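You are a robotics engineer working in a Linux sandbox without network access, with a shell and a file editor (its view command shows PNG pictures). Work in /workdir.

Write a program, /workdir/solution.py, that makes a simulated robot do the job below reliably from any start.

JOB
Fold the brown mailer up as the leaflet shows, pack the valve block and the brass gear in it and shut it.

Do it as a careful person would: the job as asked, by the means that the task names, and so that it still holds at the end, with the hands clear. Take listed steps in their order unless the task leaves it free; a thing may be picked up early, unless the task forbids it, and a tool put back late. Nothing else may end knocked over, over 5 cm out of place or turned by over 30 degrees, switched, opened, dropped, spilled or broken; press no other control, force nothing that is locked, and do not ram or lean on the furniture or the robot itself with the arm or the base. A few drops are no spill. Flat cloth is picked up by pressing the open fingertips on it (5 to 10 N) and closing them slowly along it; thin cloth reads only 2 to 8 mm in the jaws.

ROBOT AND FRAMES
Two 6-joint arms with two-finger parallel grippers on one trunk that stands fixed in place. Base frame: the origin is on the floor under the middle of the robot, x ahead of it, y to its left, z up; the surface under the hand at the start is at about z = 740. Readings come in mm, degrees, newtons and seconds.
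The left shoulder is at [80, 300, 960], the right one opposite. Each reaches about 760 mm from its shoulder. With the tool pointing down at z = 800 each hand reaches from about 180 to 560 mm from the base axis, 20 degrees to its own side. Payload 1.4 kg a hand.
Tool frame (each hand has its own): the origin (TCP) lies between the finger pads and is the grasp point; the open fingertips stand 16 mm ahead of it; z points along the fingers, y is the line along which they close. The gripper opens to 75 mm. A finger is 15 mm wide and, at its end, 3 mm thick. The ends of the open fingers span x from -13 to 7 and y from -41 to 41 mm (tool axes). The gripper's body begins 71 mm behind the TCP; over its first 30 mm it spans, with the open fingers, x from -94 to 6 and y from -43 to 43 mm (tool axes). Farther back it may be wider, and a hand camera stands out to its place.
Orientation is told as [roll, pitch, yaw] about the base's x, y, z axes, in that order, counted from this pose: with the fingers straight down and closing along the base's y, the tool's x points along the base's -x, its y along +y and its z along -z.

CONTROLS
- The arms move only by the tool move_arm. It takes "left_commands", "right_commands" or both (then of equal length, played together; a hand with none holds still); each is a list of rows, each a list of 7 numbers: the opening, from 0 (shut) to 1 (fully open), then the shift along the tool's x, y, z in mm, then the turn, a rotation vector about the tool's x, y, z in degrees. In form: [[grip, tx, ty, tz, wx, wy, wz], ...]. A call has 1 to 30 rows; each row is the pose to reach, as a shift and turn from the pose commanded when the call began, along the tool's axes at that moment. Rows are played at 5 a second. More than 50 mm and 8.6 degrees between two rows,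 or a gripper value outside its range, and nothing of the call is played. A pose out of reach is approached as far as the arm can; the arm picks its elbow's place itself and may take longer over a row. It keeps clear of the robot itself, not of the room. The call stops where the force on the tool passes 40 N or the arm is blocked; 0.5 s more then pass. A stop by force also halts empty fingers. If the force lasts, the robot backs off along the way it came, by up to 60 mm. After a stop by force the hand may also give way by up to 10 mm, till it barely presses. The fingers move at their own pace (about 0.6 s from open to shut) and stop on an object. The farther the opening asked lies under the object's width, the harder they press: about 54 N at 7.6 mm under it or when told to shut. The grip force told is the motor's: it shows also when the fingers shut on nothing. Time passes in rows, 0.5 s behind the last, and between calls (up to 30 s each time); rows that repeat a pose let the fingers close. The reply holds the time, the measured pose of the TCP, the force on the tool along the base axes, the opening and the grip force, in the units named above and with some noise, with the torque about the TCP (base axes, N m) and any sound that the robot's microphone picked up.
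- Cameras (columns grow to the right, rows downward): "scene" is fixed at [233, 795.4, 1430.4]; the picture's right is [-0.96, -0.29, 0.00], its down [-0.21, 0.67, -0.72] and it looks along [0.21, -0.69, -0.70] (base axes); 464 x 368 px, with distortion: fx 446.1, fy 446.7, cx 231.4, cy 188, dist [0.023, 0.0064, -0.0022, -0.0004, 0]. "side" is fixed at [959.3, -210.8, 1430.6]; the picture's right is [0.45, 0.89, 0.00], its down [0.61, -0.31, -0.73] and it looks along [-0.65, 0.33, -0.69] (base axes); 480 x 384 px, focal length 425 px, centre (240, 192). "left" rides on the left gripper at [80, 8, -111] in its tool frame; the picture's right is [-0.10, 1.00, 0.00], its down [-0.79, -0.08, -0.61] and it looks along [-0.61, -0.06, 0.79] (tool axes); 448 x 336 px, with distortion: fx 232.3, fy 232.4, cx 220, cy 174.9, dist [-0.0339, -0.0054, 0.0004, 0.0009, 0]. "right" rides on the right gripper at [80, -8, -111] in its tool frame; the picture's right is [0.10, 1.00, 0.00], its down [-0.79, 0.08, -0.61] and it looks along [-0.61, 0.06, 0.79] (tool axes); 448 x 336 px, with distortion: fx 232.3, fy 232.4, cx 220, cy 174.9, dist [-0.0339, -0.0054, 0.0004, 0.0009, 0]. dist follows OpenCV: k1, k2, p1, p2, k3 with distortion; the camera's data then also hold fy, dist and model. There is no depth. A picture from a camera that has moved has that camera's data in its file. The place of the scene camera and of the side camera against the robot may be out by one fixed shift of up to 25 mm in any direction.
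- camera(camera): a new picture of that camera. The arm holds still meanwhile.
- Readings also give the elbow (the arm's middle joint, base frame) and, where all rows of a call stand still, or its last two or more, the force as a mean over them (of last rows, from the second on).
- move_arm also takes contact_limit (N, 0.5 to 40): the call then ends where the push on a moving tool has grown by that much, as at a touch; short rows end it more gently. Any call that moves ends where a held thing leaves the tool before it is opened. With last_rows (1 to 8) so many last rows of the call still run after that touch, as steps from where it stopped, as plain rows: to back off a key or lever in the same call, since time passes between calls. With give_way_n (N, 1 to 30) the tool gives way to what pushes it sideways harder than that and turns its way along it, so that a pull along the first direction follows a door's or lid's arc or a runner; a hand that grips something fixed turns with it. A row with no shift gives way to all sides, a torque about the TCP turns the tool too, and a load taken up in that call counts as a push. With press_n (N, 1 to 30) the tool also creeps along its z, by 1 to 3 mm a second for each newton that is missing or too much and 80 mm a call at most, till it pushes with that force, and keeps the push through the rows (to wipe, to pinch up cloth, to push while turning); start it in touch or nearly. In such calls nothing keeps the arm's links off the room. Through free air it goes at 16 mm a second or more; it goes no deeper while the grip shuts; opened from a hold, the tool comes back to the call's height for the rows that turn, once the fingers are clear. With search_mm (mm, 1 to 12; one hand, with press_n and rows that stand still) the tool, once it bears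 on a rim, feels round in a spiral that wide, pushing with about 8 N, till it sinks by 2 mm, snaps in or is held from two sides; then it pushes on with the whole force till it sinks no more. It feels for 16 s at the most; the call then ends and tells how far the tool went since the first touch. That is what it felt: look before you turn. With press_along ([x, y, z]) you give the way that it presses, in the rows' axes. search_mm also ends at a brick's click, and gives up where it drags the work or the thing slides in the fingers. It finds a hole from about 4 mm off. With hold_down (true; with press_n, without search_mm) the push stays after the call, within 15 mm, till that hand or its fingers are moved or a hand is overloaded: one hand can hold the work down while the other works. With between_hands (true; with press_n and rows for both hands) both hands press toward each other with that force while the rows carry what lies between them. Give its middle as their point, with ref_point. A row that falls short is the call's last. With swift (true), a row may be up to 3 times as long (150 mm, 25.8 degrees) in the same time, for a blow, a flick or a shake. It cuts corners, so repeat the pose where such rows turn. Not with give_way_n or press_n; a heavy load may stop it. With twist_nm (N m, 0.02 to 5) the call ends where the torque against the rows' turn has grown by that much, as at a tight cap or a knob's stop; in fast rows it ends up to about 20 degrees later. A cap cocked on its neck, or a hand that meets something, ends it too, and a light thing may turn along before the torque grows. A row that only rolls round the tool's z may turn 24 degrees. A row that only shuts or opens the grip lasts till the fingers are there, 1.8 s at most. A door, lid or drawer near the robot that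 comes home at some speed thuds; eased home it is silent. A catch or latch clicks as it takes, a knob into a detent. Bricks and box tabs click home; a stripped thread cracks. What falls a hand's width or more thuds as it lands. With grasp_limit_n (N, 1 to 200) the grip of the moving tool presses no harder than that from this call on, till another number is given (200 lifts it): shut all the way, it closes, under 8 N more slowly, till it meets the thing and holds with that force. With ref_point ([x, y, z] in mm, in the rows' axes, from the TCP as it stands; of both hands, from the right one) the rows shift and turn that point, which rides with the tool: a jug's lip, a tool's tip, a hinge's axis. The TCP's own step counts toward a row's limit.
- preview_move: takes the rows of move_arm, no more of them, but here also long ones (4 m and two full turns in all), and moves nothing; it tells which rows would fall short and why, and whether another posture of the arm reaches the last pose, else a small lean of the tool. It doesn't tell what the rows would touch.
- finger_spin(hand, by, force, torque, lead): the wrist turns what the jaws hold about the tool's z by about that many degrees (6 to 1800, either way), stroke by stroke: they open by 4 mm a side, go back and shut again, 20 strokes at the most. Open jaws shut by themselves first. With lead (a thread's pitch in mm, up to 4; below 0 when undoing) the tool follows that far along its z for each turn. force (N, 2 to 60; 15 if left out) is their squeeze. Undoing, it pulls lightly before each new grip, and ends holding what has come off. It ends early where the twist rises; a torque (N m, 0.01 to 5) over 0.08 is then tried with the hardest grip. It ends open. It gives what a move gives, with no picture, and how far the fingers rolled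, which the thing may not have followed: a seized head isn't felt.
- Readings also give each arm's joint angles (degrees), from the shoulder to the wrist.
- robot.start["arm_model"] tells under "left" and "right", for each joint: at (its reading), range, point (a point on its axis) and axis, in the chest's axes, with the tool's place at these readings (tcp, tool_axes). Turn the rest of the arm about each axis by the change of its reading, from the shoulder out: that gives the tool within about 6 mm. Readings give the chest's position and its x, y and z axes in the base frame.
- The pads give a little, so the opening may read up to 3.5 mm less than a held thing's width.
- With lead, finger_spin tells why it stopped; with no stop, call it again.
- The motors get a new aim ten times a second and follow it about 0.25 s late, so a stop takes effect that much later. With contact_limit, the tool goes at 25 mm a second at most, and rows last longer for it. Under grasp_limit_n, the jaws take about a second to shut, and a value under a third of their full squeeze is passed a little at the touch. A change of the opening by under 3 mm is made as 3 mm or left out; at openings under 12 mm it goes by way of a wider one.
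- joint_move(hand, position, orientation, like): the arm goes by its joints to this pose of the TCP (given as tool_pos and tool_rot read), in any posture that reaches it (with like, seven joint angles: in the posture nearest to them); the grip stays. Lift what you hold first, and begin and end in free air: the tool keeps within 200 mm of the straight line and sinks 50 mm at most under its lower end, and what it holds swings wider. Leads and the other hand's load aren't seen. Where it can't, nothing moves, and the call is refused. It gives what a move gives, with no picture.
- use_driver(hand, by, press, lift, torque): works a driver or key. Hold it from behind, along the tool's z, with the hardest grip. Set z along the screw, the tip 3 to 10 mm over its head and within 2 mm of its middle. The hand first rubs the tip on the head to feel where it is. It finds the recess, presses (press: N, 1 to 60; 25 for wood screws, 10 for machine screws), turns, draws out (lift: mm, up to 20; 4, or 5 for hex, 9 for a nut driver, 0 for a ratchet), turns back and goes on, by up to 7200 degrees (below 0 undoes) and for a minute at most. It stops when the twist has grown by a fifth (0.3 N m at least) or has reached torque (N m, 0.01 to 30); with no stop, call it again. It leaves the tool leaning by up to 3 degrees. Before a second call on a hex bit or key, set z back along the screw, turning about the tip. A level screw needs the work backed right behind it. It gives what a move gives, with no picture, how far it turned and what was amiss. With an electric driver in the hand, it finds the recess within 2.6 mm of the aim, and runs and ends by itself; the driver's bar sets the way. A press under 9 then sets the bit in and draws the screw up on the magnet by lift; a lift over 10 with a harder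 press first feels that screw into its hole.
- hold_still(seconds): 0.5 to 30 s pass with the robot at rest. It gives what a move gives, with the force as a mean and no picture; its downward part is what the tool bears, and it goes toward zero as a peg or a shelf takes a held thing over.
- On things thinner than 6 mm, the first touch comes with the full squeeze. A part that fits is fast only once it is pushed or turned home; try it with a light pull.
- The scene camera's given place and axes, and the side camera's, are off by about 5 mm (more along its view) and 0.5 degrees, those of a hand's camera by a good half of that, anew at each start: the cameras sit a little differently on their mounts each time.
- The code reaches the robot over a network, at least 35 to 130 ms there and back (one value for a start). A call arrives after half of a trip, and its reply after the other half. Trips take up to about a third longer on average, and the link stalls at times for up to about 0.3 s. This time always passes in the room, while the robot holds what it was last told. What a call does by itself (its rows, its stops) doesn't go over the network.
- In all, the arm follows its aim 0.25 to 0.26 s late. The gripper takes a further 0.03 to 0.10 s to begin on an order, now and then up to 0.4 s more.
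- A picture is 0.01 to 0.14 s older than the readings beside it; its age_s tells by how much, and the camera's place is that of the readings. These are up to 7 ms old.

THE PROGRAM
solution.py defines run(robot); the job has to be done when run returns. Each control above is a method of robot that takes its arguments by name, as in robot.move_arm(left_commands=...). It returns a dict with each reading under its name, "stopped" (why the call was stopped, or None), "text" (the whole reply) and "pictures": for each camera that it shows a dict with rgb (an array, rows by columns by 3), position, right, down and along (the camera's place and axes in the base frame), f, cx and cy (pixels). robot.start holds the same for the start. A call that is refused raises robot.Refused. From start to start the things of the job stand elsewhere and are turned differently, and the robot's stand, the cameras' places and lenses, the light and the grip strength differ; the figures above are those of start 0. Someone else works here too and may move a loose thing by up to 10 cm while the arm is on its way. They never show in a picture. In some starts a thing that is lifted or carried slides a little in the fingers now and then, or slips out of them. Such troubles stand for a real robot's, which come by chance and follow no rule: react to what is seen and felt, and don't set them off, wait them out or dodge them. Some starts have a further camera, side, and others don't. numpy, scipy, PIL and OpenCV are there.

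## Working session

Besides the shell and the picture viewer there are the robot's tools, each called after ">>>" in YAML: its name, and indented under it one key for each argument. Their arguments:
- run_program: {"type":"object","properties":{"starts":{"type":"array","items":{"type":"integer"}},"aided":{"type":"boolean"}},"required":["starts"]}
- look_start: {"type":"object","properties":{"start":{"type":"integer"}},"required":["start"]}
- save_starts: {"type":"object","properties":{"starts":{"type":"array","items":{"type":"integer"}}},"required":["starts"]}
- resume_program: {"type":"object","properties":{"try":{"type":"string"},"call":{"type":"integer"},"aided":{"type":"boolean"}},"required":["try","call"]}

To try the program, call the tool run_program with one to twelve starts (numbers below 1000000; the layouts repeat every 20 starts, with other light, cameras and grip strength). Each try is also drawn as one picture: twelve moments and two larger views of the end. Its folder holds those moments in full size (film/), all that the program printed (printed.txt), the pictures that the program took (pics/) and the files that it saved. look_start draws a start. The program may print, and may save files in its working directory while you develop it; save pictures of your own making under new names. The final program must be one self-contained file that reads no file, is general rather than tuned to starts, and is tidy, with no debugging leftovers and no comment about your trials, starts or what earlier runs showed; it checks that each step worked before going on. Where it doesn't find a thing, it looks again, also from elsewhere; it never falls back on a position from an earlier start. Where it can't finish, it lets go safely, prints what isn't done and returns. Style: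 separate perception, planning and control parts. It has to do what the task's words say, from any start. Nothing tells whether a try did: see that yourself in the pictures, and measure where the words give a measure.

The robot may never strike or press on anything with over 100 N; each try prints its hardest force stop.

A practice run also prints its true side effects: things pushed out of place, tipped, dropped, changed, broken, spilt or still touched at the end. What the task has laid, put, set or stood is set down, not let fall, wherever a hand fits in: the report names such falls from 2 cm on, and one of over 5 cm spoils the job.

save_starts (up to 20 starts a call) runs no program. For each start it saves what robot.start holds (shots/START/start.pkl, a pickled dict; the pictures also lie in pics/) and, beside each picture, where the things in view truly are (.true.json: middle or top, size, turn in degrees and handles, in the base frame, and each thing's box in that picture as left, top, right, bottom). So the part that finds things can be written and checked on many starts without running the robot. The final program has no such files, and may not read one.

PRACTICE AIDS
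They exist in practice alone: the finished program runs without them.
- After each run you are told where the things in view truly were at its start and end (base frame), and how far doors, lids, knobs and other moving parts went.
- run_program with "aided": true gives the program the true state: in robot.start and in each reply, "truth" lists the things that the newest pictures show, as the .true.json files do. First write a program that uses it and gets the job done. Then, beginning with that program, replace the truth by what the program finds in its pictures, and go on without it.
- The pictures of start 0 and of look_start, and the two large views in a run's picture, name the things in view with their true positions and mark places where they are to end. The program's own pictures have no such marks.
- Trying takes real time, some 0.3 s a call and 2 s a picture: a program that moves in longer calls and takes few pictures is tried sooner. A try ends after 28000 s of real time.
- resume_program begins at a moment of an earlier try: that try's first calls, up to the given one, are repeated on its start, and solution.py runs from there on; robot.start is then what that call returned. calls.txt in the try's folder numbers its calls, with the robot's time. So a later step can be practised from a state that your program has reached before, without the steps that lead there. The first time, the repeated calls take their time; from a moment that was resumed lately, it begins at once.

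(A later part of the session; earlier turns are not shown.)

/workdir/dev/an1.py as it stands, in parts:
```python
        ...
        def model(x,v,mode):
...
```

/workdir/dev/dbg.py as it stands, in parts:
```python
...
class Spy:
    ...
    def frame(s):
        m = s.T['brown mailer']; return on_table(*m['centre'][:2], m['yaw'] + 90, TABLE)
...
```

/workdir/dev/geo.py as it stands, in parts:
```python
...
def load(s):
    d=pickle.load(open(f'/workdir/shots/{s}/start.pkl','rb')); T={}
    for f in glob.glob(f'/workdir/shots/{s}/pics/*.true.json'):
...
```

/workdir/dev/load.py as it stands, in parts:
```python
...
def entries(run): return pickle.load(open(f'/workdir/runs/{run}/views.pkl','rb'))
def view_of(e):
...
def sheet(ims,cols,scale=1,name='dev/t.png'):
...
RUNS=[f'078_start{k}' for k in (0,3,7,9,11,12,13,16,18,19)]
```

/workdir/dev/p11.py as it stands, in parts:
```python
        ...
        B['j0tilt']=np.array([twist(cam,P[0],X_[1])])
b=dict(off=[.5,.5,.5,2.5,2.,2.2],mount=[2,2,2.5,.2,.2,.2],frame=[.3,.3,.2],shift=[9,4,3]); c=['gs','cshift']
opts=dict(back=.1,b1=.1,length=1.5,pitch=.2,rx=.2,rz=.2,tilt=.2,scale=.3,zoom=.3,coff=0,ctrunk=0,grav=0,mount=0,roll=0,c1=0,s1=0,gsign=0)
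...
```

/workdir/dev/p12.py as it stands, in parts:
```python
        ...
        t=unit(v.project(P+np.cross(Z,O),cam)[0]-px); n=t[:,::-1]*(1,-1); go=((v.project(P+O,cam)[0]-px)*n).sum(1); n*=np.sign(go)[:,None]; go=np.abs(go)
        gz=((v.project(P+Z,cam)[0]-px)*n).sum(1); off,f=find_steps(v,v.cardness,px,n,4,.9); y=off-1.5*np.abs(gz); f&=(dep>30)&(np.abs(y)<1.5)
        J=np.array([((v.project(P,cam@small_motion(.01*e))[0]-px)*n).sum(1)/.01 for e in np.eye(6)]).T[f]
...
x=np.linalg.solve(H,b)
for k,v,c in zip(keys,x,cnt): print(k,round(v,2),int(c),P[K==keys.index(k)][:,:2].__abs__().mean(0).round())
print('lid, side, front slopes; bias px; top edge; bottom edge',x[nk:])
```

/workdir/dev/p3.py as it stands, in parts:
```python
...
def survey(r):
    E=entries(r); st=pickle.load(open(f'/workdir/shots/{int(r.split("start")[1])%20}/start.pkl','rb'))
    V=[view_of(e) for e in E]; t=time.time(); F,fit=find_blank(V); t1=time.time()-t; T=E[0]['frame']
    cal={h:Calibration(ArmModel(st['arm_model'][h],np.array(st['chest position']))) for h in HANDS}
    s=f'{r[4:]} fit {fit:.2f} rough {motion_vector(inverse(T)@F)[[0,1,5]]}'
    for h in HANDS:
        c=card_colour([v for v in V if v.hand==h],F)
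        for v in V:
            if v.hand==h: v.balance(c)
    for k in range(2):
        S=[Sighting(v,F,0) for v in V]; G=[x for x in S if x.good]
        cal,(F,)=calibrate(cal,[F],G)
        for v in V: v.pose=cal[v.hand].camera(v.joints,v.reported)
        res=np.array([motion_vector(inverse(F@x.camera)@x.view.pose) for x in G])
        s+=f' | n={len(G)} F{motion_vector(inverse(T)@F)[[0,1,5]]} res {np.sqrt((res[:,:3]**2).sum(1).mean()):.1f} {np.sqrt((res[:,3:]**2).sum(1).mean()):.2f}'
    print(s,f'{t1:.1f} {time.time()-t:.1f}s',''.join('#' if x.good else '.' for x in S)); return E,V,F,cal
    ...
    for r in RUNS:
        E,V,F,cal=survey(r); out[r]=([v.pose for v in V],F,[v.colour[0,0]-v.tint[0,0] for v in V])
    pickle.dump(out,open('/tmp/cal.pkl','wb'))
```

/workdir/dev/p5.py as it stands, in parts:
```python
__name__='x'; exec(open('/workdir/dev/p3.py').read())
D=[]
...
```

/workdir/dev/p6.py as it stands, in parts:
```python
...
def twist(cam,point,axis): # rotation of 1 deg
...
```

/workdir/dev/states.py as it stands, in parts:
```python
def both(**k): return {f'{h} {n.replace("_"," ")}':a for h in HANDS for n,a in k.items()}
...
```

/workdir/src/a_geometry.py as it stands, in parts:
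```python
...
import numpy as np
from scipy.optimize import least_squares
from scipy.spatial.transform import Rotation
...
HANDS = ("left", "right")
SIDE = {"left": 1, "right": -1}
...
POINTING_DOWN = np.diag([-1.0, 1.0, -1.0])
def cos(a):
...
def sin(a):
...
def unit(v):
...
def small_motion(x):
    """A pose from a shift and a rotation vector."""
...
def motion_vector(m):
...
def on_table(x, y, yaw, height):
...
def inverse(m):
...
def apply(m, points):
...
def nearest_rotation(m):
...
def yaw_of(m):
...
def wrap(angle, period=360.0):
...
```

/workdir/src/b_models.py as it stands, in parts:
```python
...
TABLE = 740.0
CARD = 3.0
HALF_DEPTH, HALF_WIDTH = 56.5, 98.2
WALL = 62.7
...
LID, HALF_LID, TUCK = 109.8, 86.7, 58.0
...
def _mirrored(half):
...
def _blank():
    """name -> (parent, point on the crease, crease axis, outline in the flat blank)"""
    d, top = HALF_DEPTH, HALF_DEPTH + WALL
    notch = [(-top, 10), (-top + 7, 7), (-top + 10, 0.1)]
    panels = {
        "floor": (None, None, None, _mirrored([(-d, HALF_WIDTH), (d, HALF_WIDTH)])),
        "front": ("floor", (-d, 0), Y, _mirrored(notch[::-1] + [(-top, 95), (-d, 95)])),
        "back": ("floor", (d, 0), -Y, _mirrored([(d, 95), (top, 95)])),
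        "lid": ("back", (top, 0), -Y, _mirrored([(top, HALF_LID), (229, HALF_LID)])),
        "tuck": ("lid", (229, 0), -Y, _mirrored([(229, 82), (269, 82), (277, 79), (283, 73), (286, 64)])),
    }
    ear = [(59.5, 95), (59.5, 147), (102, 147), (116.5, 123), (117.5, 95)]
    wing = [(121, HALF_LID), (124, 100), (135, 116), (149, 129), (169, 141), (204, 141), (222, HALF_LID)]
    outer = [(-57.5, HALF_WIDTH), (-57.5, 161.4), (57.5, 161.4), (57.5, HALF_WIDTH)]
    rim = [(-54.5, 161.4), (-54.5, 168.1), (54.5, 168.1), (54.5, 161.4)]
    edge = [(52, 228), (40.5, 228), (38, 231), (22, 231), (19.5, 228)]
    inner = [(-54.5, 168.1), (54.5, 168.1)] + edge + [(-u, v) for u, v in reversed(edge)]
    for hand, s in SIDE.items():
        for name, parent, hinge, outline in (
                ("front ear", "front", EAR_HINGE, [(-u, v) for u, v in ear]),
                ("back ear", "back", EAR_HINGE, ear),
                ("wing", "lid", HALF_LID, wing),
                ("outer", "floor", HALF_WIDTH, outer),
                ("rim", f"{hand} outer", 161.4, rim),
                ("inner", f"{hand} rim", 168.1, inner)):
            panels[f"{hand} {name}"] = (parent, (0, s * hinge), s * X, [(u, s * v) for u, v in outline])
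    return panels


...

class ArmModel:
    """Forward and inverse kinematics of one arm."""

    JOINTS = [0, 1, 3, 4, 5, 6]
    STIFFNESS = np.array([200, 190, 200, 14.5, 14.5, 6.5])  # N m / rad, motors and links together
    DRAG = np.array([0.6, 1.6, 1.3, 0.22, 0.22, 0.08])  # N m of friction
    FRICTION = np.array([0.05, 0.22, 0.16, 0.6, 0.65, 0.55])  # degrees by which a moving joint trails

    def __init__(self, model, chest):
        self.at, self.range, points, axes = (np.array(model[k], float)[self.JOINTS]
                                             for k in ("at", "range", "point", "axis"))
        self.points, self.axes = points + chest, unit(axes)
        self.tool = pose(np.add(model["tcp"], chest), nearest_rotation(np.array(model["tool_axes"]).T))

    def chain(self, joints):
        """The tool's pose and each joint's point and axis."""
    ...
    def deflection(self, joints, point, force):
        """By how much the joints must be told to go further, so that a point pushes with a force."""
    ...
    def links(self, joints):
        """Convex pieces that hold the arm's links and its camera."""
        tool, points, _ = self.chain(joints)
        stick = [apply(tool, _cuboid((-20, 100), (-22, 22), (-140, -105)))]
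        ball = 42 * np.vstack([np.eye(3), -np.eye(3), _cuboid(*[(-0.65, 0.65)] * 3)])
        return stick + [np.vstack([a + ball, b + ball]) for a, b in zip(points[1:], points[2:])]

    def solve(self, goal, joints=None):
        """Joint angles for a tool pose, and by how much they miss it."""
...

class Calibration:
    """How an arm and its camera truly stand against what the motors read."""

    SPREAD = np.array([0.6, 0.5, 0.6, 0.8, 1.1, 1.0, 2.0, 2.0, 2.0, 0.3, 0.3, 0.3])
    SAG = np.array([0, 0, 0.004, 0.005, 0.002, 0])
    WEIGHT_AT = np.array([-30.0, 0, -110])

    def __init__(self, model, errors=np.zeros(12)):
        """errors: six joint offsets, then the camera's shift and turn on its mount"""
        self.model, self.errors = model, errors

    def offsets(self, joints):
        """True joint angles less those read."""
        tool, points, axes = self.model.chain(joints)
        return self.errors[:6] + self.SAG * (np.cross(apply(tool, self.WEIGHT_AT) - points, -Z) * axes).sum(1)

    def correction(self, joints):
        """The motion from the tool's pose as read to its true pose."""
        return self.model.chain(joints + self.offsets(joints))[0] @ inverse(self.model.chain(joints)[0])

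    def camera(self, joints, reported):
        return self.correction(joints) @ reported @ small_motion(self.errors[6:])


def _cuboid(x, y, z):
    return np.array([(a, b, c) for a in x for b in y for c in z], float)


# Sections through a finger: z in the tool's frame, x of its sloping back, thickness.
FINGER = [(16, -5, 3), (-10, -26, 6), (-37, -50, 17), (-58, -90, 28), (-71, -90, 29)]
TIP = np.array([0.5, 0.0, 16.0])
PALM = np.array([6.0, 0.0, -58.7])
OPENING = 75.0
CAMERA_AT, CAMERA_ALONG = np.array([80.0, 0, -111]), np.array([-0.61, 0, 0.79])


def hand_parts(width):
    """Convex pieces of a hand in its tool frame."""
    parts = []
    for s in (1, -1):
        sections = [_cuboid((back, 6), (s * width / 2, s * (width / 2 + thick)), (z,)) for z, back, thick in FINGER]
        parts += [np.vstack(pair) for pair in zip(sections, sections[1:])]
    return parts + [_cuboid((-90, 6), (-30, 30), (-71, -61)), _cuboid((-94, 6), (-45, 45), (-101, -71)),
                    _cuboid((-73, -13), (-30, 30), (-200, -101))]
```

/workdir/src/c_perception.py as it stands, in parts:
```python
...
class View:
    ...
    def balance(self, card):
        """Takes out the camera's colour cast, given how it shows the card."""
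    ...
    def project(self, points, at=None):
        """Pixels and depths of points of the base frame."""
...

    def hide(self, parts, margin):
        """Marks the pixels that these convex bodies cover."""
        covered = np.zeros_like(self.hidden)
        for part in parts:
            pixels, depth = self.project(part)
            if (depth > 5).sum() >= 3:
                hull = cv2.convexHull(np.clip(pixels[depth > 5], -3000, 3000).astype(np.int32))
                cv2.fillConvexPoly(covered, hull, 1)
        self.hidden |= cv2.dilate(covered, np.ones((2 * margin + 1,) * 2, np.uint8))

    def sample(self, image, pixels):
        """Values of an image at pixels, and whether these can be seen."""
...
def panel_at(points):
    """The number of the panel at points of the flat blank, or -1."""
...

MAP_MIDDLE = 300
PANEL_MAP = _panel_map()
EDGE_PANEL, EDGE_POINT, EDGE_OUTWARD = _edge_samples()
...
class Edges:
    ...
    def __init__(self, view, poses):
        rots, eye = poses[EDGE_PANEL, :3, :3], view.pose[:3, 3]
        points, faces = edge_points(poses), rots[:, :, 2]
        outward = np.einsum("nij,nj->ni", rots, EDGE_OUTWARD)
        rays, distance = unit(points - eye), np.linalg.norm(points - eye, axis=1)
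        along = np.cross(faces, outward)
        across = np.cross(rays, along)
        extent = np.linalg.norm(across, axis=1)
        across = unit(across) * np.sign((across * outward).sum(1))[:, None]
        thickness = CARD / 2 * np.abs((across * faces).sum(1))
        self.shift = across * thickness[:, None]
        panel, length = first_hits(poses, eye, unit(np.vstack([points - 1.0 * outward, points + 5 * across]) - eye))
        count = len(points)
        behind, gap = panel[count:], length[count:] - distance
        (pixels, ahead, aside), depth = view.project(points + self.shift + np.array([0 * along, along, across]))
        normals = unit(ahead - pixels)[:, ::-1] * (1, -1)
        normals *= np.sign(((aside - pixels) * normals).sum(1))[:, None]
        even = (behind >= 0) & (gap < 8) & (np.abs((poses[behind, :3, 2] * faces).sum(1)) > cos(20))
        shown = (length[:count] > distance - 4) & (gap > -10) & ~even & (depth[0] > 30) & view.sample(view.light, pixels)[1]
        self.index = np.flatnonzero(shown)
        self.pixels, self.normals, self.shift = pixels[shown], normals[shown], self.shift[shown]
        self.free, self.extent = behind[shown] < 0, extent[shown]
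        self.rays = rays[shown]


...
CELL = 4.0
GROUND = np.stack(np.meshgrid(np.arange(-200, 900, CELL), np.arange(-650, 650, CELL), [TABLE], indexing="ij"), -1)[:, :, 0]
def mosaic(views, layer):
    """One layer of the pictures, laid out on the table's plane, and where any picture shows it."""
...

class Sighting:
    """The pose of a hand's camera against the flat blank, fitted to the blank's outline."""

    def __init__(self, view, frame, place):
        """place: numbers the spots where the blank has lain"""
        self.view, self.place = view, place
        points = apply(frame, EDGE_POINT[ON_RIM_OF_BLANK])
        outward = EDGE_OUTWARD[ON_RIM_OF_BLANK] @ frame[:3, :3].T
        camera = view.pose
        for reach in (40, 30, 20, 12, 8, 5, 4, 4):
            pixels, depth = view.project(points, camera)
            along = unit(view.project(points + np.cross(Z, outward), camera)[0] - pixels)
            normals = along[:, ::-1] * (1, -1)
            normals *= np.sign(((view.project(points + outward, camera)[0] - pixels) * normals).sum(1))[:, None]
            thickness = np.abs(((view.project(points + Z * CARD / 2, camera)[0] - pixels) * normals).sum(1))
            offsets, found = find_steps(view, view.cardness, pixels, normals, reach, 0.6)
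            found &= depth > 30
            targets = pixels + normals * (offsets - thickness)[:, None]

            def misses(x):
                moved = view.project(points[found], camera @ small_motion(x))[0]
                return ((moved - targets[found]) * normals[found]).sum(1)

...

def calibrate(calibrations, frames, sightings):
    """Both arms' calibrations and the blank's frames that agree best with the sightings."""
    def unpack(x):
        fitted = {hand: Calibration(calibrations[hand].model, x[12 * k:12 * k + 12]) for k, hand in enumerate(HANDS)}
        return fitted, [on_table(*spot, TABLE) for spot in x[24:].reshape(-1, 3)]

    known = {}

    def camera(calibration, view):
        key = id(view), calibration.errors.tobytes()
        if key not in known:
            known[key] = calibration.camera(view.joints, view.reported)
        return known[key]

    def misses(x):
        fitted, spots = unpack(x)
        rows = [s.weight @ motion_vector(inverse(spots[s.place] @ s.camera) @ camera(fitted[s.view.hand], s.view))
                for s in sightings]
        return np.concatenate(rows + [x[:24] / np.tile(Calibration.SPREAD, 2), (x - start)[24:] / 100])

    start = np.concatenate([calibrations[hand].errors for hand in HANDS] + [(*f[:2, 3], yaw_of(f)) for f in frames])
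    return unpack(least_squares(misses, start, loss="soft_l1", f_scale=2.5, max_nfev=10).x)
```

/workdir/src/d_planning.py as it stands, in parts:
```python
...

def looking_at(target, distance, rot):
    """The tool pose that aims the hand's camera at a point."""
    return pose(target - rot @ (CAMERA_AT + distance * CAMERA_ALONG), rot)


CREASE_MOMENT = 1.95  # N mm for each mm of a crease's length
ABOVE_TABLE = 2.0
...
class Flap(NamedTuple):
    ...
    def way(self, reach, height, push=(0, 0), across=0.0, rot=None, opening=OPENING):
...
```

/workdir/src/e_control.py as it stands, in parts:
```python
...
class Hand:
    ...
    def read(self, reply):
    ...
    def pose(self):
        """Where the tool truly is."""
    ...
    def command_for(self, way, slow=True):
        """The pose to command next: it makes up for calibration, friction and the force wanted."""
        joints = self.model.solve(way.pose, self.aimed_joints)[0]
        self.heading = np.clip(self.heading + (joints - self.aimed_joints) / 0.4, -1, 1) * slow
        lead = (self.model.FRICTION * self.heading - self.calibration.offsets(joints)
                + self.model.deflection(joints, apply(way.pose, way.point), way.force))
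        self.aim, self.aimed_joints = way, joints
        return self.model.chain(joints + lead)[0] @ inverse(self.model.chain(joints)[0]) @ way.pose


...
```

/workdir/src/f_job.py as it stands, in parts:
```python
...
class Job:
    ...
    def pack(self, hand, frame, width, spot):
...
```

```bash
cd /workdir && python3 - <<'E'
s=open('src/b_models.py').read()
a=s.index('    d, top = HALF_DEPTH'); b=s.index('    for hand, s in SIDE.items():\n        for name, parent')
s=s[:a]+'''    d, top = HALF_DEPTH, HALF_DEPTH + WALL
    front = [(-110.2, 0.1), (-113, 7), (-119.9, 10), (-119.9, 95), (-d, 95)]
    tuck = [(229, 82.6), (268.5, 82.6), (276.5, 78.7), (282.5, 72.5), (286.2, 62)]
    panels = {
        "floor": (None, None, None, _mirrored([(-d, HALF_WIDTH), (d, HALF_WIDTH)])),
        "front": ("floor", (-d, 0), Y, _mirrored(front)),
        "back": ("floor", (d, 0), -Y, _mirrored([(d, 95), (top, 95)])),
        "lid": ("back", (top, 0), -Y, _mirrored([(top, HALF_LID), (229, HALF_LID)])),
        "tuck": ("lid", (229, 0), -Y, _mirrored(tuck)),
    }
    ear = [(59.5, 95), (59.5, 147.5), (101.3, 147.5), (116.3, 122.8), (117.3, 95)]
    wing = [(121, HALF_LID), (124.2, 100), (135.2, 115.8), (149.2, 128.8), (169.2, 141.2), (204.5, 141.2), (222.6, HALF_LID)]
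    outer = [(-58, HALF_WIDTH), (-58, 161.4), (58, 161.4), (58, HALF_WIDTH)]
    rim = [(-54.3, 161.4), (-54.3, 168.1), (54.3, 168.1), (54.3, 161.4)]
    edge = [(51.4, 229.3), (40.5, 229.3), (38, 232.3), (22, 232.3), (19.5, 229.3)]
    inner = [(-53.9, 168.1), (53.9, 168.1)] + edge + [(-u, v) for u, v in reversed(edge)]
'''+s[b:]
open('src/b_models.py','w').write(s)
s=open('src/c_perception.py').read()
s=s.replace("view.project(points + Z * CARD / 2, camera)","view.project(points + Z * CUT_EDGE, camera)").replace("thickness = CARD / 2 * np.abs((across","thickness = CUT_EDGE * np.abs((across")
s=s.replace("MAP_MIDDLE = 300\n","CUT_EDGE = 0.9  # how far to either side of its middle the card's cut edge shows\nMAP_MIDDLE = 300\n")
open('src/c_perception.py','w').write(s)
s=open('dev/p12.py').read().replace('y=off-1.5*','y=off-.9*').replace("for k,v,c in zip(keys,x,cnt): print(","for k,v,c in zip(keys,x,cnt):\n  if abs(v)>.25: print("); open('dev/p12.py','w').write(s)
E
python3 dev/p5.py >/dev/null; python3 dev/p12.py | sed 's/np.float64//g'; python3 dev/p11.py
```

```text
('front', (-0.93), (-0.38)) -0.7 86 [112.   4.]
('front', (-0.4), (-0.92)) -0.77 98 [116.   8.]
('front', (0.0), (1.0)) 0.75 9 [88. 95.]
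('front ear', (-1.0), (0.04)) 0.4 559 [117. 109.]
('front ear', (-0.85), (0.52)) 0.31 700 [109. 135.]
('inner', (0.0), (1.0)) 0.28 2718 [ 24. 230.]
('lid', (0.0), (1.0)) 1.14 219 [225.  87.]
('lid', (1.0), (0.0)) 0.71 108 [229.  85.]
('outer', (-1.0), (0.0)) 0.27 363 [ 58. 155.]
('outer', (0.0), (1.0)) 1.0 157 [ 56. 161.]
('tuck', (0.44), (0.9)) -0.33 308 [272.  81.]
('tuck', (0.94), (0.33)) 0.27 310 [284.  67.]
lid, side, front slopes; bias px; top edge; bottom edge [ 0.13 -0.14 -0.14  0.18  0.27 -0.47]
[2497.78    1.13] [(2025, 'ctrunk', 1), (2028, 'pitch', 1), (2180, 'tilt', 0), (2245, 'pitch', 0), (2284, 'tilt', 1), (2290, 'back', 1), (2304, 'c1', 1)]
[2025.52    0.89] [(1868, 'back', 1), (1895, 'b1', 1), (1929, 'gsign', 1), (1932, 'b1', 0), (1937, 'c1', 1), (1947, 's1', 1), (1967, 'coff', 1)]
[1868.22    0.8 ] [(1823, 'gsign', 1), (1823, 'c1', 1), (1836, 'coff', 1), (1837, 's1', 1), (1841, 'grav', 1), (1845, 'tilt', 1), (1847, 'length', 1)]
[1823.25    0.78] [(1788, 's1', 1), (1802, 'tilt', 1), (1804, 'length', 1), (1805, 'c1', 1), (1806, 'scale', 1), (1811, 'pitch', 0), (1813, 'mount', 1)]
['gs', 'cshift', 'ctrunk', 'back', 'gsign', 's1']
common [-0.1  -0.28  0.74  1.89  1.91 -0.56 -3.78  0.08 -1.13 -0.01 -0.04 -0.08 -0.06 -0.12 -0.06 -0.18  0.    1.    1.17  0.07 -0.33 -0.38 -0.19  0.48 -0.43  0.44  0.57 -0.06]
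off [0.37 0.26 0.24 2.51 1.65 2.17]
mount [2.06 1.86 2.67 0.15 0.15 0.13]
frame [0.01 0.02 0.04]
shift [9.99 3.15 1.8 ]
rms per hand [0.79 0.84 0.94 0.91 0.79 0.67 0.66 0.81 0.68 0.4  0.69 0.77 0.95 0.67 0.68 0.7  0.53]
```

```bash
cd /workdir
cat > dev/p13.py <<'E'
src=open('/workdir/dev/p11.py').read(); exec(src[:src.index("b=dict(off=[.5,.5,.5,2.5,2.,2.2]")])
for d in D:
    for r in d['rows']:
        r['B']['pitch']=np.array([twist(r['rep'],np.array([370,0,740.]),Y)]); r['B']['g34']=r['B']['sag'][3:5]; r['B']['g2']=r['B']['sag'][2:3]
b=dict(off=[.4,.3,.3,2.5,1.8,2.2],mount=[2.2,2.2,2.5,.17,.17,.17],frame=[.3,.3,.2],shift=[10,3.5,2])
for c in (['pitch'],['pitch','g34'],['pitch','g34','b1'],['pitch','g34','g2','b1'],['pitch','g34','b1','coff'],['pitch','g34','b1','cshift']):
    print(c,np.array(fit(b,c)))
fit(b,['pitch','g34','b1','coff','cshift'],True); fit(b,['pitch','g34','b1'],True)
E
python3 dev/p13.py
```

```text
['pitch'] [2381.02    1.07]
['pitch', 'g34'] [2192.16    0.96]
['pitch', 'g34', 'b1'] [2075.14    0.89]
['pitch', 'g34', 'g2', 'b1'] [2072.62    0.88]
['pitch', 'g34', 'b1', 'coff'] [1952.42    0.85]
['pitch', 'g34', 'b1', 'cshift'] [2040.46    0.86]
common [-1.16  0.3   0.67 -0.09  1.08  0.25  0.37  4.5  -0.19  5.22]
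off [0.35 0.23 0.18 2.44 1.56 2.16]
mount [2.19 1.86 2.69 0.14 0.14 0.11]
frame [0.01 0.02 0.05]
shift [10.46  3.22  1.53]
rms per hand [0.84 0.88 0.99 1.06 0.83 0.78 0.73 0.92 0.72 0.48 0.76 0.89 1.06 0.77 0.8  0.71 0.61]
common [-0.85  0.29  0.38 -0.08]
off [0.35 0.72 0.22 2.51 1.56 2.17]
mount [2.19 1.78 2.67 0.13 0.14 0.12]
frame [0.01 0.02 0.05]
shift [11.74  3.26  2.55]
rms per hand [0.91 0.99 1.03 1.11 0.98 0.8  0.71 0.82 0.81 0.57 0.77 0.93 1.13 0.91 0.94 0.73 0.65]
```

```bash
cd /workdir && python3 - <<'E'
s=open('src/b_models.py').read()
a=s.index('class Calibration:'); b=s.index('def _cuboid')
s=s[:a]+'''class Calibration:
    """How an arm and its camera truly stand against what the motors read.

    The errors are six joint offsets, the camera's shift and turn on its mount, and the shift and turn of the arm's base.
    """

    USUAL = np.r_[0, 1.1, 0.25, 0.35, 0, 0, np.zeros(6), 0, 0, 0, 0, -1.15, 0]
    SPREAD = np.r_[0.4, 0.3, 0.3, 2.5, 1.8, 2.2, 2.2, 2.2, 2.5, 0.16, 0.16, 0.16, 2.5, 2.5, 2.5, 0.12, 0.2, 0.12]
    SAG = np.array([0, 0, 0, 0.003, 0.006, 0])
    WEIGHT_AT = np.array([-30.0, 0, -110])

    def __init__(self, model, errors=USUAL):
        self.model, self.errors = model, errors
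        read, true = (model.chain(model.middle + offsets)[0][:3, 3] for offsets in (0, errors[:6]))
        self.base = pose(read) @ small_motion(errors[12:]) @ pose(-true)

    def offsets(self, joints):
        """True joint angles less those read."""
        tool, points, axes = self.model.chain(joints)
        return self.errors[:6] + self.SAG * (np.cross(apply(tool, self.WEIGHT_AT) - points, -Z) * axes).sum(1)

    def correction(self, joints):
        """The motion from the tool's pose as read to its true pose."""
        return self.base @ self.model.chain(joints + self.offsets(joints))[0] @ inverse(self.model.chain(joints)[0])

    def camera(self, joints, reported):
        return self.correction(joints) @ reported @ small_motion(self.errors[6:12])


'''+s[b:]
s=s.replace('''nearest_rotation(np.array(model["tool_axes"]).T))
''','''nearest_rotation(np.array(model["tool_axes"]).T))
        self.middle = self.solve(pose((375, self.points[0, 1], 850), POINTING_DOWN))[0]
''')
open('src/b_models.py','w').write(s)
s=open('src/c_perception.py').read()
a=s.index('def calibrate(')
s=s[:a]+'''def calibrate(calibrations, frames, sightings):
    """Both arms' calibrations and the blank's frames that agree best with the sightings."""
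    size = len(Calibration.USUAL)
    known = {}

    def calibration(x, hand):
        errors = x[size * HANDS.index(hand):][:size]
        key = hand, errors.tobytes()
        if key not in known:
            fitted = Calibration(calibrations[hand].model, errors.copy())
            known[key] = fitted, {s: fitted.camera(s.view.joints, s.view.reported) for s in sightings if s.view.hand == hand}
        return known[key]

    def spots(x):
        return [on_table(*spot, TABLE) for spot in x[2 * size:].reshape(-1, 3)]

    def misses(x):
        cameras, lying = {**calibration(x, "left")[1], **calibration(x, "right")[1]}, spots(x)
        rows = np.array([s.weight @ motion_vector(inverse(lying[s.place] @ s.camera) @ cameras[s]) for s in sightings])
        return np.r_[(rows * trust[:, None]).ravel(), (x - usual) / spread]

    places = np.ravel([(*frame[:2, 3], yaw_of(frame)) for frame in frames])
    usual = np.r_[Calibration.USUAL, Calibration.USUAL, places]
    spread = np.r_[Calibration.SPREAD, Calibration.SPREAD, np.full(len(places), 100)]
    x, trust = np.concatenate([calibrations[hand].errors for hand in HANDS] + [places]), np.ones(len(sightings))
    for tolerance in (12, 6, 4, 4):
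        x = least_squares(misses, x, x_scale=spread, max_nfev=3).x
        off = np.linalg.norm(misses(x)[:6 * len(sightings)].reshape(-1, 6), axis=1) / trust
        trust = 1 / np.hypot(1, (off / tolerance) ** 2)
    return {hand: calibration(x, hand)[0] for hand in HANDS}, spots(x)
'''
open('src/c_perception.py','w').write(s)
s=open('src/e_control.py').read()
s=s.replace('''        joints = self.model.solve(way.pose, self.aimed_joints)[0]
''','''        back = inverse(self.calibration.base)
        goal = back @ way.pose
        joints = self.model.solve(goal, self.aimed_joints)[0]
''').replace("self.model.deflection(joints, apply(way.pose, way.point), way.force))","self.model.deflection(joints, apply(goal, way.point), way.force))").replace("@ inverse(self.model.chain(joints)[0]) @ way.pose","@ inverse(self.model.chain(joints)[0]) @ goal")
s=s.replace('''        back = inverse(self.calibration.base)
        goal = back @ way.pose
''','''        goal = inverse(self.calibration.base) @ way.pose
''')
open('src/e_control.py','w').write(s)
s=open('dev/p3.py').read()
s=s.replace("V=[view_of(e) for e in E]; t=","V=[view_of(e) for e in E]\n    cal={h:Calibration(ArmModel(st['arm_model'][h],np.array(st['chest position']))) for h in HANDS}\n    for v in V: v.pose=cal[v.hand].camera(v.joints,v.reported)\n    t=")
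s=s.replace("np.sqrt((res[:,:3]**2).sum(1).mean())","np.median(np.linalg.norm(res[:,:3],axis=1))").replace("np.sqrt((res[:,3:]**2).sum(1).mean())","np.median(np.linalg.norm(res[:,3:],axis=1))")
s=s.replace("v.tint[0,0] for v in V])","v.tint[0,0] for v in V],[cal[h].errors for h in HANDS])")+"    X_=np.array([e for o in out.values() for e in o[3]]); print(X_.mean(0)); print(X_.std(0))\n"
open('dev/p3.py','w').write(s)
E
python3 dev/p3.py
```

```text
start0 fit 0.70 rough [-0.65  9.46  0.01] | n=19 F[ 0.03 -0.41  0.15] res 1.7 0.42 | n=19 F[ 0.01 -0.4   0.15] res 1.7 0.43 0.5 5.8s ################.###
start3 fit 0.62 rough [-0.4  -0.4  -3.34] | n=18 F[ 0.21  0.83 -0.43] res 1.6 0.30 | n=17 F[-0.01  0.68 -0.38] res 1.5 0.26 0.5 5.6s ###.############.##.
start7 fit 0.59 rough [-1.99  6.15 -0.86] | n=20 F[0.31 1.16 0.04] res 1.8 0.42 | n=20 F[0.3  1.15 0.04] res 1.8 0.42 0.4 6.0s ####################
start9 fit 0.68 rough [ 7.4  -6.2   0.18] | n=19 F[ 0.12 -0.76  0.04] res 1.4 0.28 | n=19 F[ 0.11 -0.76  0.04] res 1.4 0.28 0.6 5.8s ######.#############
start11 fit 0.63 rough [12.83  9.14 -0.29] | n=20 F[ 0.11  0.36 -0.22] res 1.4 0.21 | n=20 F[ 0.1   0.35 -0.22] res 1.4 0.21 0.5 6.1s ####################
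start12 fit 0.57 rough [-16.12   4.86   2.27] | n=18 F[-0.29 -0.37 -0.12] res 0.9 0.17 | n=18 F[-0.28 -0.37 -0.12] res 0.9 0.17 0.4 5.5s ##########.########.
start13 fit 0.70 rough [-9.43  4.8   0.25] | n=18 F[-0.14 -0.09 -0.18] res 1.5 0.24 | n=18 F[-0.14 -0.09 -0.18] res 1.5 0.24 0.4 5.3s ####.###########.###
start16 fit 0.70 rough [15.12 13.25 -0.48] | n=19 F[ 1.09 -0.38  0.25] res 2.1 0.45 | n=19 F[ 1.19 -0.33  0.24] res 2.3 0.45 0.6 5.9s ######.#############
start18 fit 0.54 rough [ 0.87 -8.59 -1.6 ] | n=18 F[-0.09 -0.21  0.17] res 1.3 0.24 | n=18 F[-0.09 -0.2   0.18] res 1.3 0.24 0.5 5.7s ##########.########.
start19 fit 0.64 rough [ 5.35  0.47 -1.36] | n=17 F[-0.11 -0.3  -0.09] res 1.5 0.26 | n=17 F[-0.11 -0.3  -0.09] res 1.5 0.24 0.5 5.2s ##########.#####.##.
[-0.01  1.    0.28  0.55  0.11  0.06  0.51 -0.6  -0.07  0.02  0.08  0.05  0.    0.   -0.56  0.   -1.12 -0.  ]
[0.32 0.19 0.2  2.51 1.64 2.64 2.18 1.75 2.7  0.13 0.1  0.09 0.72 0.38 0.66 0.08 0.14 0.03]
```

```bash
cd /workdir && cat > dev/p14.py <<'E'
exec(open('/workdir/dev/load.py').read()); np.set_printoptions(precision=2)
CAL=pickle.load(open('/tmp/cal.pkl','rb'))
def calibrated(r):
    E=entries(r); V=[view_of(e) for e in E]
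    for v,p,c in zip(V,CAL[r][0],CAL[r][2]): v.pose=p; v.balance(c)
    return E,V,CAL[r][1]
if __name__=='__main__':
  ims=[]
  for r in RUNS:
    E,V,F=calibrated(r)
    for v in V: v.rgbf=v.rgb.astype(np.float32)
    m=mosaic(V,'rgbf')[0]; ims.append(np.clip(m[50:250,25:300],0,255).astype(np.uint8)[::-1,::-1])
    s=r[4:]
    for name in ('valve block','brass gear'):
        it=next(e['items'][name] for e in E if e['items'][name]); pts=np.array(it['centre'])+[(a,b,8) for a,b in ((12,0),(-12,0),(0,12),(0,-12),(9,9),(-9,-9))]; T=[]
        for v in V:
            px,d=v.project(pts); t,ok=v.sample(np.dstack([v.tint,v.light]),px)
            if ok.all() and d.min()>30 and d.max()<450: T.append(np.median(t,0))
        s+=f' {name[6:]} n={len(T)} {np.min(T,0)}..{np.max(T,0)}' if T else ' none'
    print(s)
  sheet(ims,4,1.3)
E
python3 dev/p14.py
```

```text
start0 block n=1 [ 0.26 -0.23  5.1 ]..[ 0.26 -0.23  5.1 ] gear n=6 [-0.08 -0.21  4.5 ]..[0.06 0.42 5.56]
start3 block n=3 [ 0.01 -0.25  4.59]..[ 1.05 -0.11  5.44] gear n=7 [-0.08 -0.21  4.61]..[0.05 0.41 5.56]
start7 block n=5 [ 0.68 -0.22  3.71]..[ 1.15 -0.02  4.67] gear n=3 [-0.04  0.08  3.97]..[0.07 0.44 4.2 ]
start9 block n=10 [ 0.13 -0.22  3.75]..[ 1.15 -0.04  5.31] gear n=4 [0.02 0.21 4.31]..[0.08 0.46 4.86]
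start11 block n=2 [ 0.99 -0.14  4.17]..[ 1.02 -0.13  4.3 ] gear n=5 [0.03 0.19 4.14]..[0.07 0.48 4.64]
start12 block n=3 [ 0.7  -0.19  4.09]..[ 1.04 -0.09  4.28] gear n=3 [-0.06  0.22  4.29]..[0.09 0.47 4.46]
start13 block n=4 [ 0.03 -0.24  3.79]..[ 1.14 -0.08  5.38] gear n=3 [0.06 0.45 4.  ]..[0.06 0.48 4.05]
start16 block n=5 [ 0.68 -0.21  3.8 ]..[ 1.12 -0.08  4.79] gear n=3 [0.02 0.17 4.11]..[0.06 0.47 4.7 ]
start18 none gear n=3 [0.08 0.46 4.23]..[0.08 0.46 4.39]
start19 none gear n=6 [0.01 0.12 4.07]..[0.07 0.44 4.69]
```

View /workdir/dev/t.png

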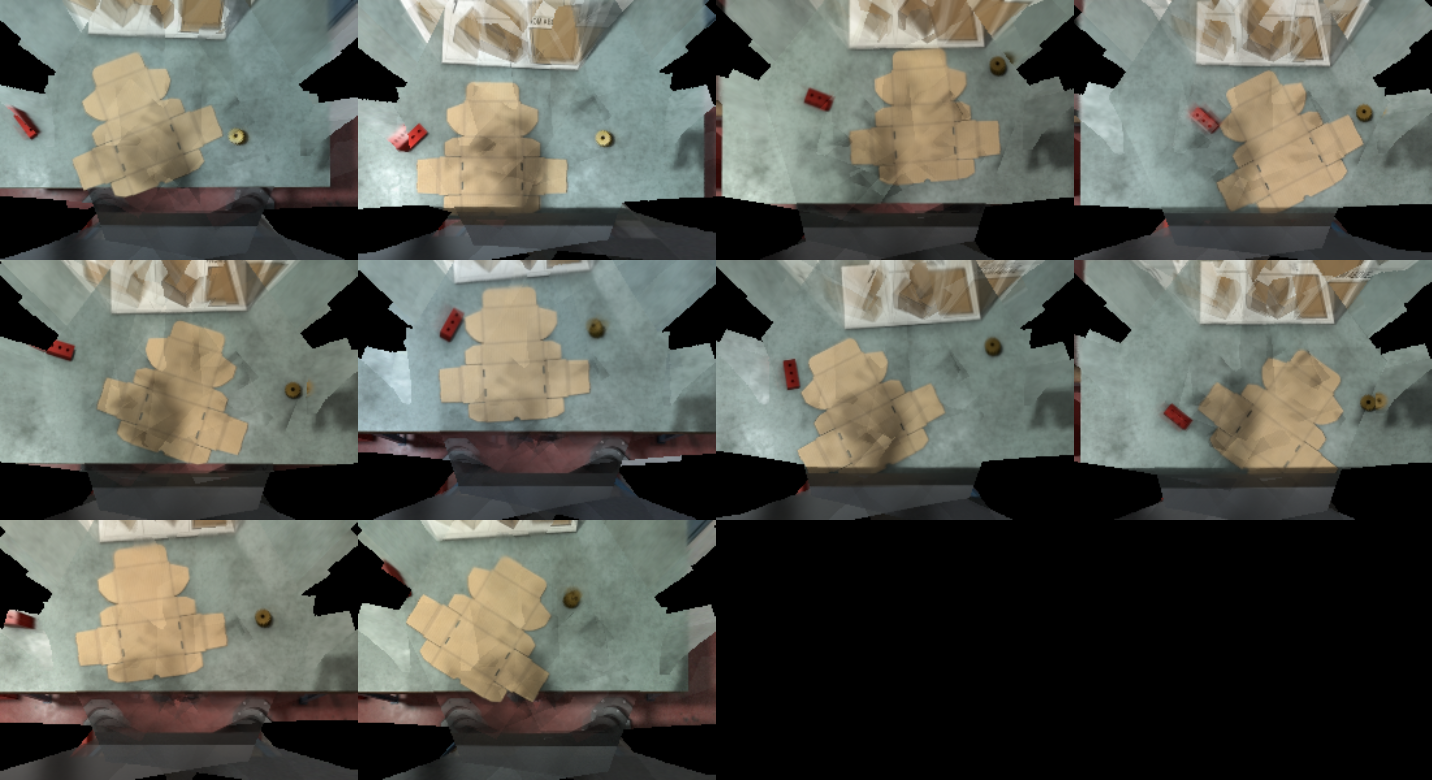

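```bash
cd /workdir && cat > dev/p15.py <<'E'
__name__='x'; exec(open('/workdir/dev/p14.py').read())
ims=[]
for r in RUNS:
    E,V,F=calibrated(r)
    for name in ('valve block','brass gear'):
        cs={tuple(e['items'][name]['centre']) for e in E if e['items'][name]}
        if len(cs)>1: print(r,name,[(k,e['items'][name]['centre'][:2]) for k,e in enumerate(E) if e['items'][name] and (k==0 or E[k-1]['items'][name] and E[k-1]['items'][name]['centre']!=e['items'][name]['centre'])])
        c=[]
        for e,v in zip(E,V):
            if not e['items'][name]: continue
            px,d=v.project(np.array([e['items'][name]['centre']])); 
            if d[0]>30 and v.sample(v.light,px)[1][0]: c.append((-v.sample(cv2.blur(v.light,(9,9)),px)[0][0]+d[0]/300,cv2.resize(cv2.getRectSubPix(v.rgb,(int(30000/d[0]),)*2,tuple(map(float,px[0]))),(110,110))))
        c.sort(key=lambda x:x[0]); ims+=[x[1] for x in c[:3]]+[np.zeros((110,110,3),np.uint8)]*(3-len(c[:3]))
sheet(ims,12)
E
python3 dev/p15.py
```

```text
(no output)
```

View /workdir/dev/t.png

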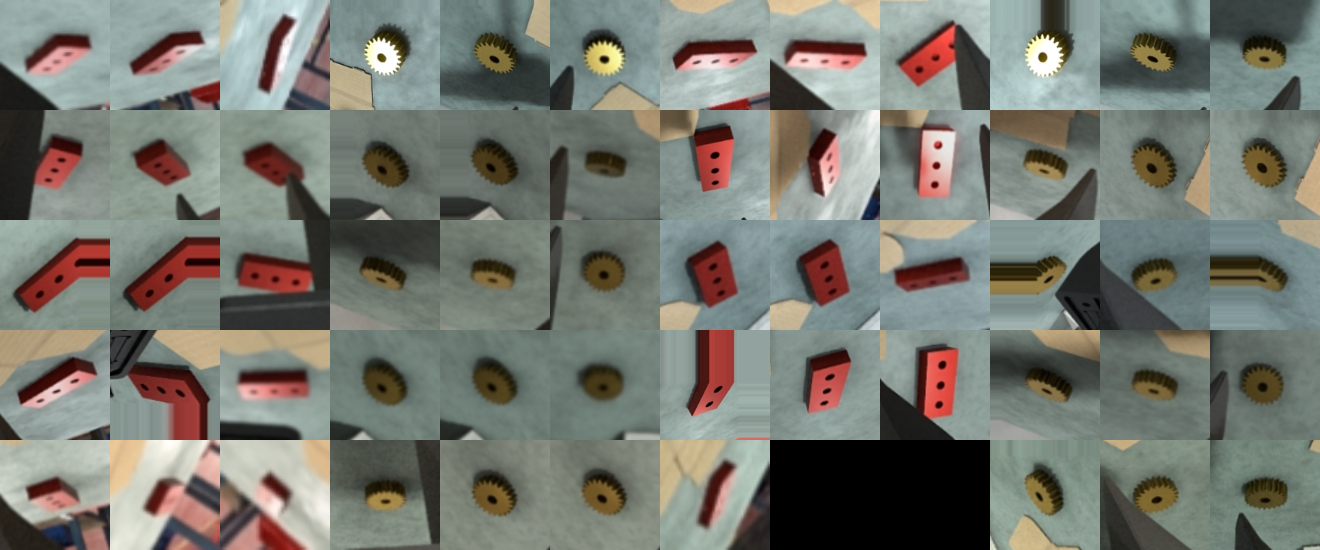

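```bash
cd /workdir && python3 - <<'E'
s=open('src/b_models.py').read()
s=s.replace('''class ArmModel:''','''def _cuboid(x, y, z):
    return np.array([(a, b, c) for a in x for b in y for c in z], float)


class Item(NamedTuple):
    """A thing to pack. Its frame lies under its middle, with x along its length."""
    name: str
    corners: np.ndarray
    width: float
    round: bool
    hue: tuple  # weights for a pixel's tint; the sum passes 1 where the pixel shows the item
    spot: tuple  # its place in the mailer

    @property
    def radius(self):
        return np.linalg.norm(self.corners[:, :2], axis=1).max()


ITEM_HEIGHT = 16.5
BLOCK = Item("valve block", _cuboid((-40, 40), (-18, 18), (0, ITEM_HEIGHT)), 36, False, (3.6, -3.6), (1, 32))
GEAR = Item("brass gear", np.array([(24 * cos(a), 24 * sin(a), z) for a in range(0, 360, 30) for z in (0, ITEM_HEIGHT)]),
            47, True, (-3.5, 7), (2, -32))


class ArmModel:''',1)
a=s.rindex('def _cuboid'); b=s.index('# Sections through a finger')
s=s[:a]+s[b:]
s=s.replace('''        stick = [apply(tool, _cuboid((-20, 100), (-22, 22), (-140, -105)))]
''','').replace("return stick + [np.vstack","return [apply(tool, CAMERA_STICK)] + [np.vstack").replace("        tool, points, _ = self.chain(joints)\n        ball","        tool, points, _ = self.chain(joints)\n        ball")
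s=s.replace("CAMERA_AT, CAMERA_ALONG = np.array([80.0, 0, -111]), np.array([-0.61, 0, 0.79])","CAMERA_STICK = _cuboid((-20, 100), (-22, 22), (-138, -105))")
open('src/b_models.py','w').write(s)
s=open('src/d_planning.py').read()
a=s.index('def looking_at'); b=s.index('CREASE_MOMENT =')
open('src/d_planning.py','w').write(s[:a]+s[b:])
s=open('src/a_geometry.py').read().replace("from scipy.optimize import least_squares","from scipy.optimize import least_squares, minimize"); open('src/a_geometry.py','w').write(s)
s=open('src/c_perception.py').read()
s=s.replace('''    def hide(self, parts, margin):''','''    def on_level(self, pixels, height):
        """The points at a height that these pixels show; NaN where they look too high."""
        lens = np.array([[self.focal[0], 0, self.centre[0]], [0, self.focal[1], self.centre[1]], [0, 0, 1]])
        flat = cv2.undistortPoints(np.reshape(pixels, (-1, 1, 2)).astype(float), lens, self.dist)[:, 0]
        rays = unit(np.c_[flat, np.ones(len(flat))] @ self.pose[:3, :3].T)
        return self.pose[:3, 3] + rays * (height - self.pose[2, 3]) / np.where(rays[:, 2:] < -0.2, rays[:, 2:], np.nan)

    def hide(self, parts, margin):''')
s=s.replace('''class Sighting:''','''class Table:
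    """Where the table's top is free, as the pictures around the flat blank show it."""

    def __init__(self, views, frame):
        tint, seen = mosaic(views, "tint")
        card = (panel_at(apply(inverse(frame), GROUND)) >= 0).astype(np.uint8)
        ring = cv2.dilate(card, np.ones((21, 21), np.uint8)) > cv2.dilate(card, np.ones((7, 7), np.uint8))
        self.tint = np.median(tint[ring & seen], 0)
        self.top = cv2.medianBlur((self.shows_top(tint, 0.06) & seen).astype(np.uint8), 5)
        x, y = GROUND[:, 0, 0], GROUND[0, :, 1]
        middle = np.searchsorted(x, frame[0, 3])
        self.near = x[middle - np.argmin(self.top[middle::-1, np.abs(y) < 400], 0)] + CELL / 2
        self.near = float(np.median(self.near))
        far = x[middle + np.argmin(self.top[middle:, np.abs(y) < 150], 0)] - CELL / 2
        self.far = float(max(np.percentile(far, 25), GROUND[card > 0, 0].max()))
        wide = self.top[(x > self.near + 20) & (x < self.far - 20)].mean(0) > 0.3
        self.sides = float(y[wide].min()), float(y[wide].max())

    def shows_top(self, tint, tolerance):
        """Whether tints are those of the table, of the card or of a blend of both."""
        share = np.clip(tint @ self.tint / (self.tint @ self.tint), -0.1, 1.1)
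        return np.linalg.norm(tint - share[..., None] * self.tint, axis=-1) < tolerance

    def bears(self, point, margin):
        return point[0] > self.near + margin and self.sides[0] + margin < point[1] < self.sides[1] - margin


def _overlap(view, item, frame, hull):
    """Shared over joint area of a blob's hull and the item's silhouette."""
    shape = cv2.convexHull(view.project(apply(frame, item.corners))[0].astype(np.float32))
    shared = cv2.intersectConvexConvex(shape, hull)[0]
    return shared / (cv2.contourArea(shape) + cv2.contourArea(hull) - shared)


def find_item(view, item, table):
    """The item's frame, or None, and how well its shape fits there (1 at best)."""
    coloured = (cv2.GaussianBlur(view.tint, (0, 0), 0.7) @ np.float32(item.hue) > 1) & (view.hidden == 0)
    glaring = (view.rgb[..., :2].min(2) > 240) & (view.cardness < 0.3) & (view.hidden == 0)
    count, labels = cv2.connectedComponents(cv2.morphologyEx((coloured | glaring).astype(np.uint8), cv2.MORPH_CLOSE, np.ones((3, 3))))
    best = None, 0.0
    for label in np.flatnonzero(np.bincount(labels[coloured], minlength=count)[1:] > 25) + 1:
        blob = (labels == label).astype(np.uint8)
        hull = cv2.convexHull(cv2.findNonZero(blob)).astype(np.float32)
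        spots = view.on_level(hull, TABLE + ITEM_HEIGHT / 2)
        if not np.isfinite(spots).all() or np.ptp(spots, axis=0).max() > 4 * item.radius or cv2.contourArea(hull) < 20:
            continue
        around = (cv2.dilate(blob, np.ones((15, 15))) > cv2.dilate(blob, np.ones((7, 7)))) & (view.hidden == 0)
        m = cv2.moments(spots[:, :2].astype(np.float32))
        start = np.array([m["m10"] / m["m00"], m["m01"] / m["m00"], np.degrees(np.arctan2(2 * m["mu11"], m["mu20"] - m["mu02"])) / 2])
        if table.shows_top(view.tint[around], 0.12).sum() <= 0.6 * around.sum() or not table.bears(start, -30):
            continue
        fit = minimize(lambda x: -_overlap(view, item, on_table(*x, TABLE), hull), start, method="Nelder-Mead",
                       options=dict(initial_simplex=start + np.vstack([np.zeros(3), 3 * np.eye(3)]), xatol=0.3, fatol=0.005))
        if -fit.fun > best[1]:
            best = on_table(*fit.x, TABLE), -fit.fun
    return best


class Sighting:''')
open('src/c_perception.py','w').write(s)
E
cat > dev/p16.py <<'E'
__name__='x'; exec(open('/workdir/dev/p14.py').read()); np.set_printoptions(precision=1)
for r in RUNS:
    E,V,F=calibrated(r); T=Table(V,F); print(r[4:],T.near,T.far,T.sides)
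    for it in (BLOCK,GEAR):
        t=next(e['items'][it.name] for e in E if e['items'][it.name]); out=[]
        for v in V:
            f,q=find_item(v,it,T)
            if q>.3: out.append((q,np.linalg.norm(f[:2,3]-t['centre'][:2]),0 if it.round else wrap(yaw_of(f)-t['yaw'],180)))
        print('   ',' '.join(f'{q:.2f}:{d:.0f}'+(f'/{a:.0f}' if a else '') for q,d,a in sorted(out)[::-1]))
E
python3 dev/p16.py
```

```text
start0 222.0 698.0 (-470.0, 646.0)
    0.95:3/2 0.93:2/3 0.70:684/56 0.69:247/48 0.65:616/88 0.54:434/19 0.33:33/47
    0.95:2 0.92:2 0.85:4 0.85:3 0.84:3 0.80:4 0.67:9 0.63:7 0.44:7 0.43:7 0.31:30
start3 116.0 598.0 (-514.0, 646.0)
    0.96:2/-2 0.92:5/-5 0.88:1/-0 0.71:8/1 0.68:346/-28 0.66:573/-72 0.56:43/-0 0.46:37/55 0.37:734/70 0.32:351/-54
    0.97:2 0.92:1 0.86:1 0.86:3 0.85:0 0.82:6 0.69:5 0.58:2
start7 170.0 654.0 (-650.0, 526.0)
    0.97:3/-0 0.97:2/-0 0.95:10/-1 0.94:2/-3 0.87:4/-1 0.87:6/9 0.73:12/-26 0.62:19/-25 0.61:320/-11 0.57:808/81 0.56:5/8 0.50:473/32
    0.82:2 0.81:5 0.64:9 0.64:6 0.59:9
start9 130.0 602.0 (-650.0, 526.0)
    0.97:2/-0 0.97:1/-0 0.97:3/0 0.96:1/1 0.96:2/-0 0.96:1/0 0.95:4/2 0.93:1/1 0.93:5/4 0.70:11/0 0.70:12/-0 0.51:729/-78
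    0.86:3 0.86:3 0.79:2 0.78:4 0.55:13 0.43:9
start11 170.0 642.0 (-614.0, 578.0)
    0.83:4/0 0.81:5/0 0.65:630/25 0.62:276/57 0.48:578/28 0.46:22/11
    0.84:5 0.83:3 0.78:4 0.77:2 0.74:5 0.56:15 0.42:5
start12 270.0 746.0 (-562.0, 626.0)
    0.98:1/1 0.97:2/0 0.95:5/-1 0.94:5/1 0.92:2/-5 0.85:5/-3 0.63:732/1 0.33:31/-84
    0.80:3 0.79:5 0.78:4 0.75:2 0.72:2 0.70:8 0.59:6 0.57:5 0.55:10 0.53:5 0.51:6
start13 116.0 598.0 (-566.0, 626.0)
    0.98:2/-1 0.98:2/-1 0.97:1/-0 0.96:2/-2 0.85:1/1 0.78:7/13 0.78:1/-5 0.75:856/-27 0.65:559/75
    0.77:3 0.77:3 0.70:4
start16 122.0 606.0 (-650.0, 526.0)
    0.99:1/-0 0.98:3/-0 0.98:2/-1 0.97:4/-0 0.96:1/1 0.94:2/3 0.88:3/0 0.74:861/-70 0.70:215/73 0.70:31/44 0.65:549/-65 0.64:39/3 0.33:858/-86
    0.79:6 0.79:4 0.75:4 0.59:11 0.46:16 0.44:15
start18 270.0 750.0 (-562.0, 626.0)
    0.87:3/-4 0.48:16/-4 0.39:1034/66
    0.84:4 0.83:3 0.79:2 0.70:5 0.59:3 0.55:11 0.45:3 0.37:16
start19 270.0 751.0 (-474.0, 646.0)
    0.58:624/-5 0.57:623/-4 0.40:719/-33 0.36:48/31 0.33:876/-58
    0.87:1 0.87:3 0.86:2 0.81:3 0.81:2 0.79:2 0.74:3 0.73:5 0.69:9 0.60:4 0.57:6
```

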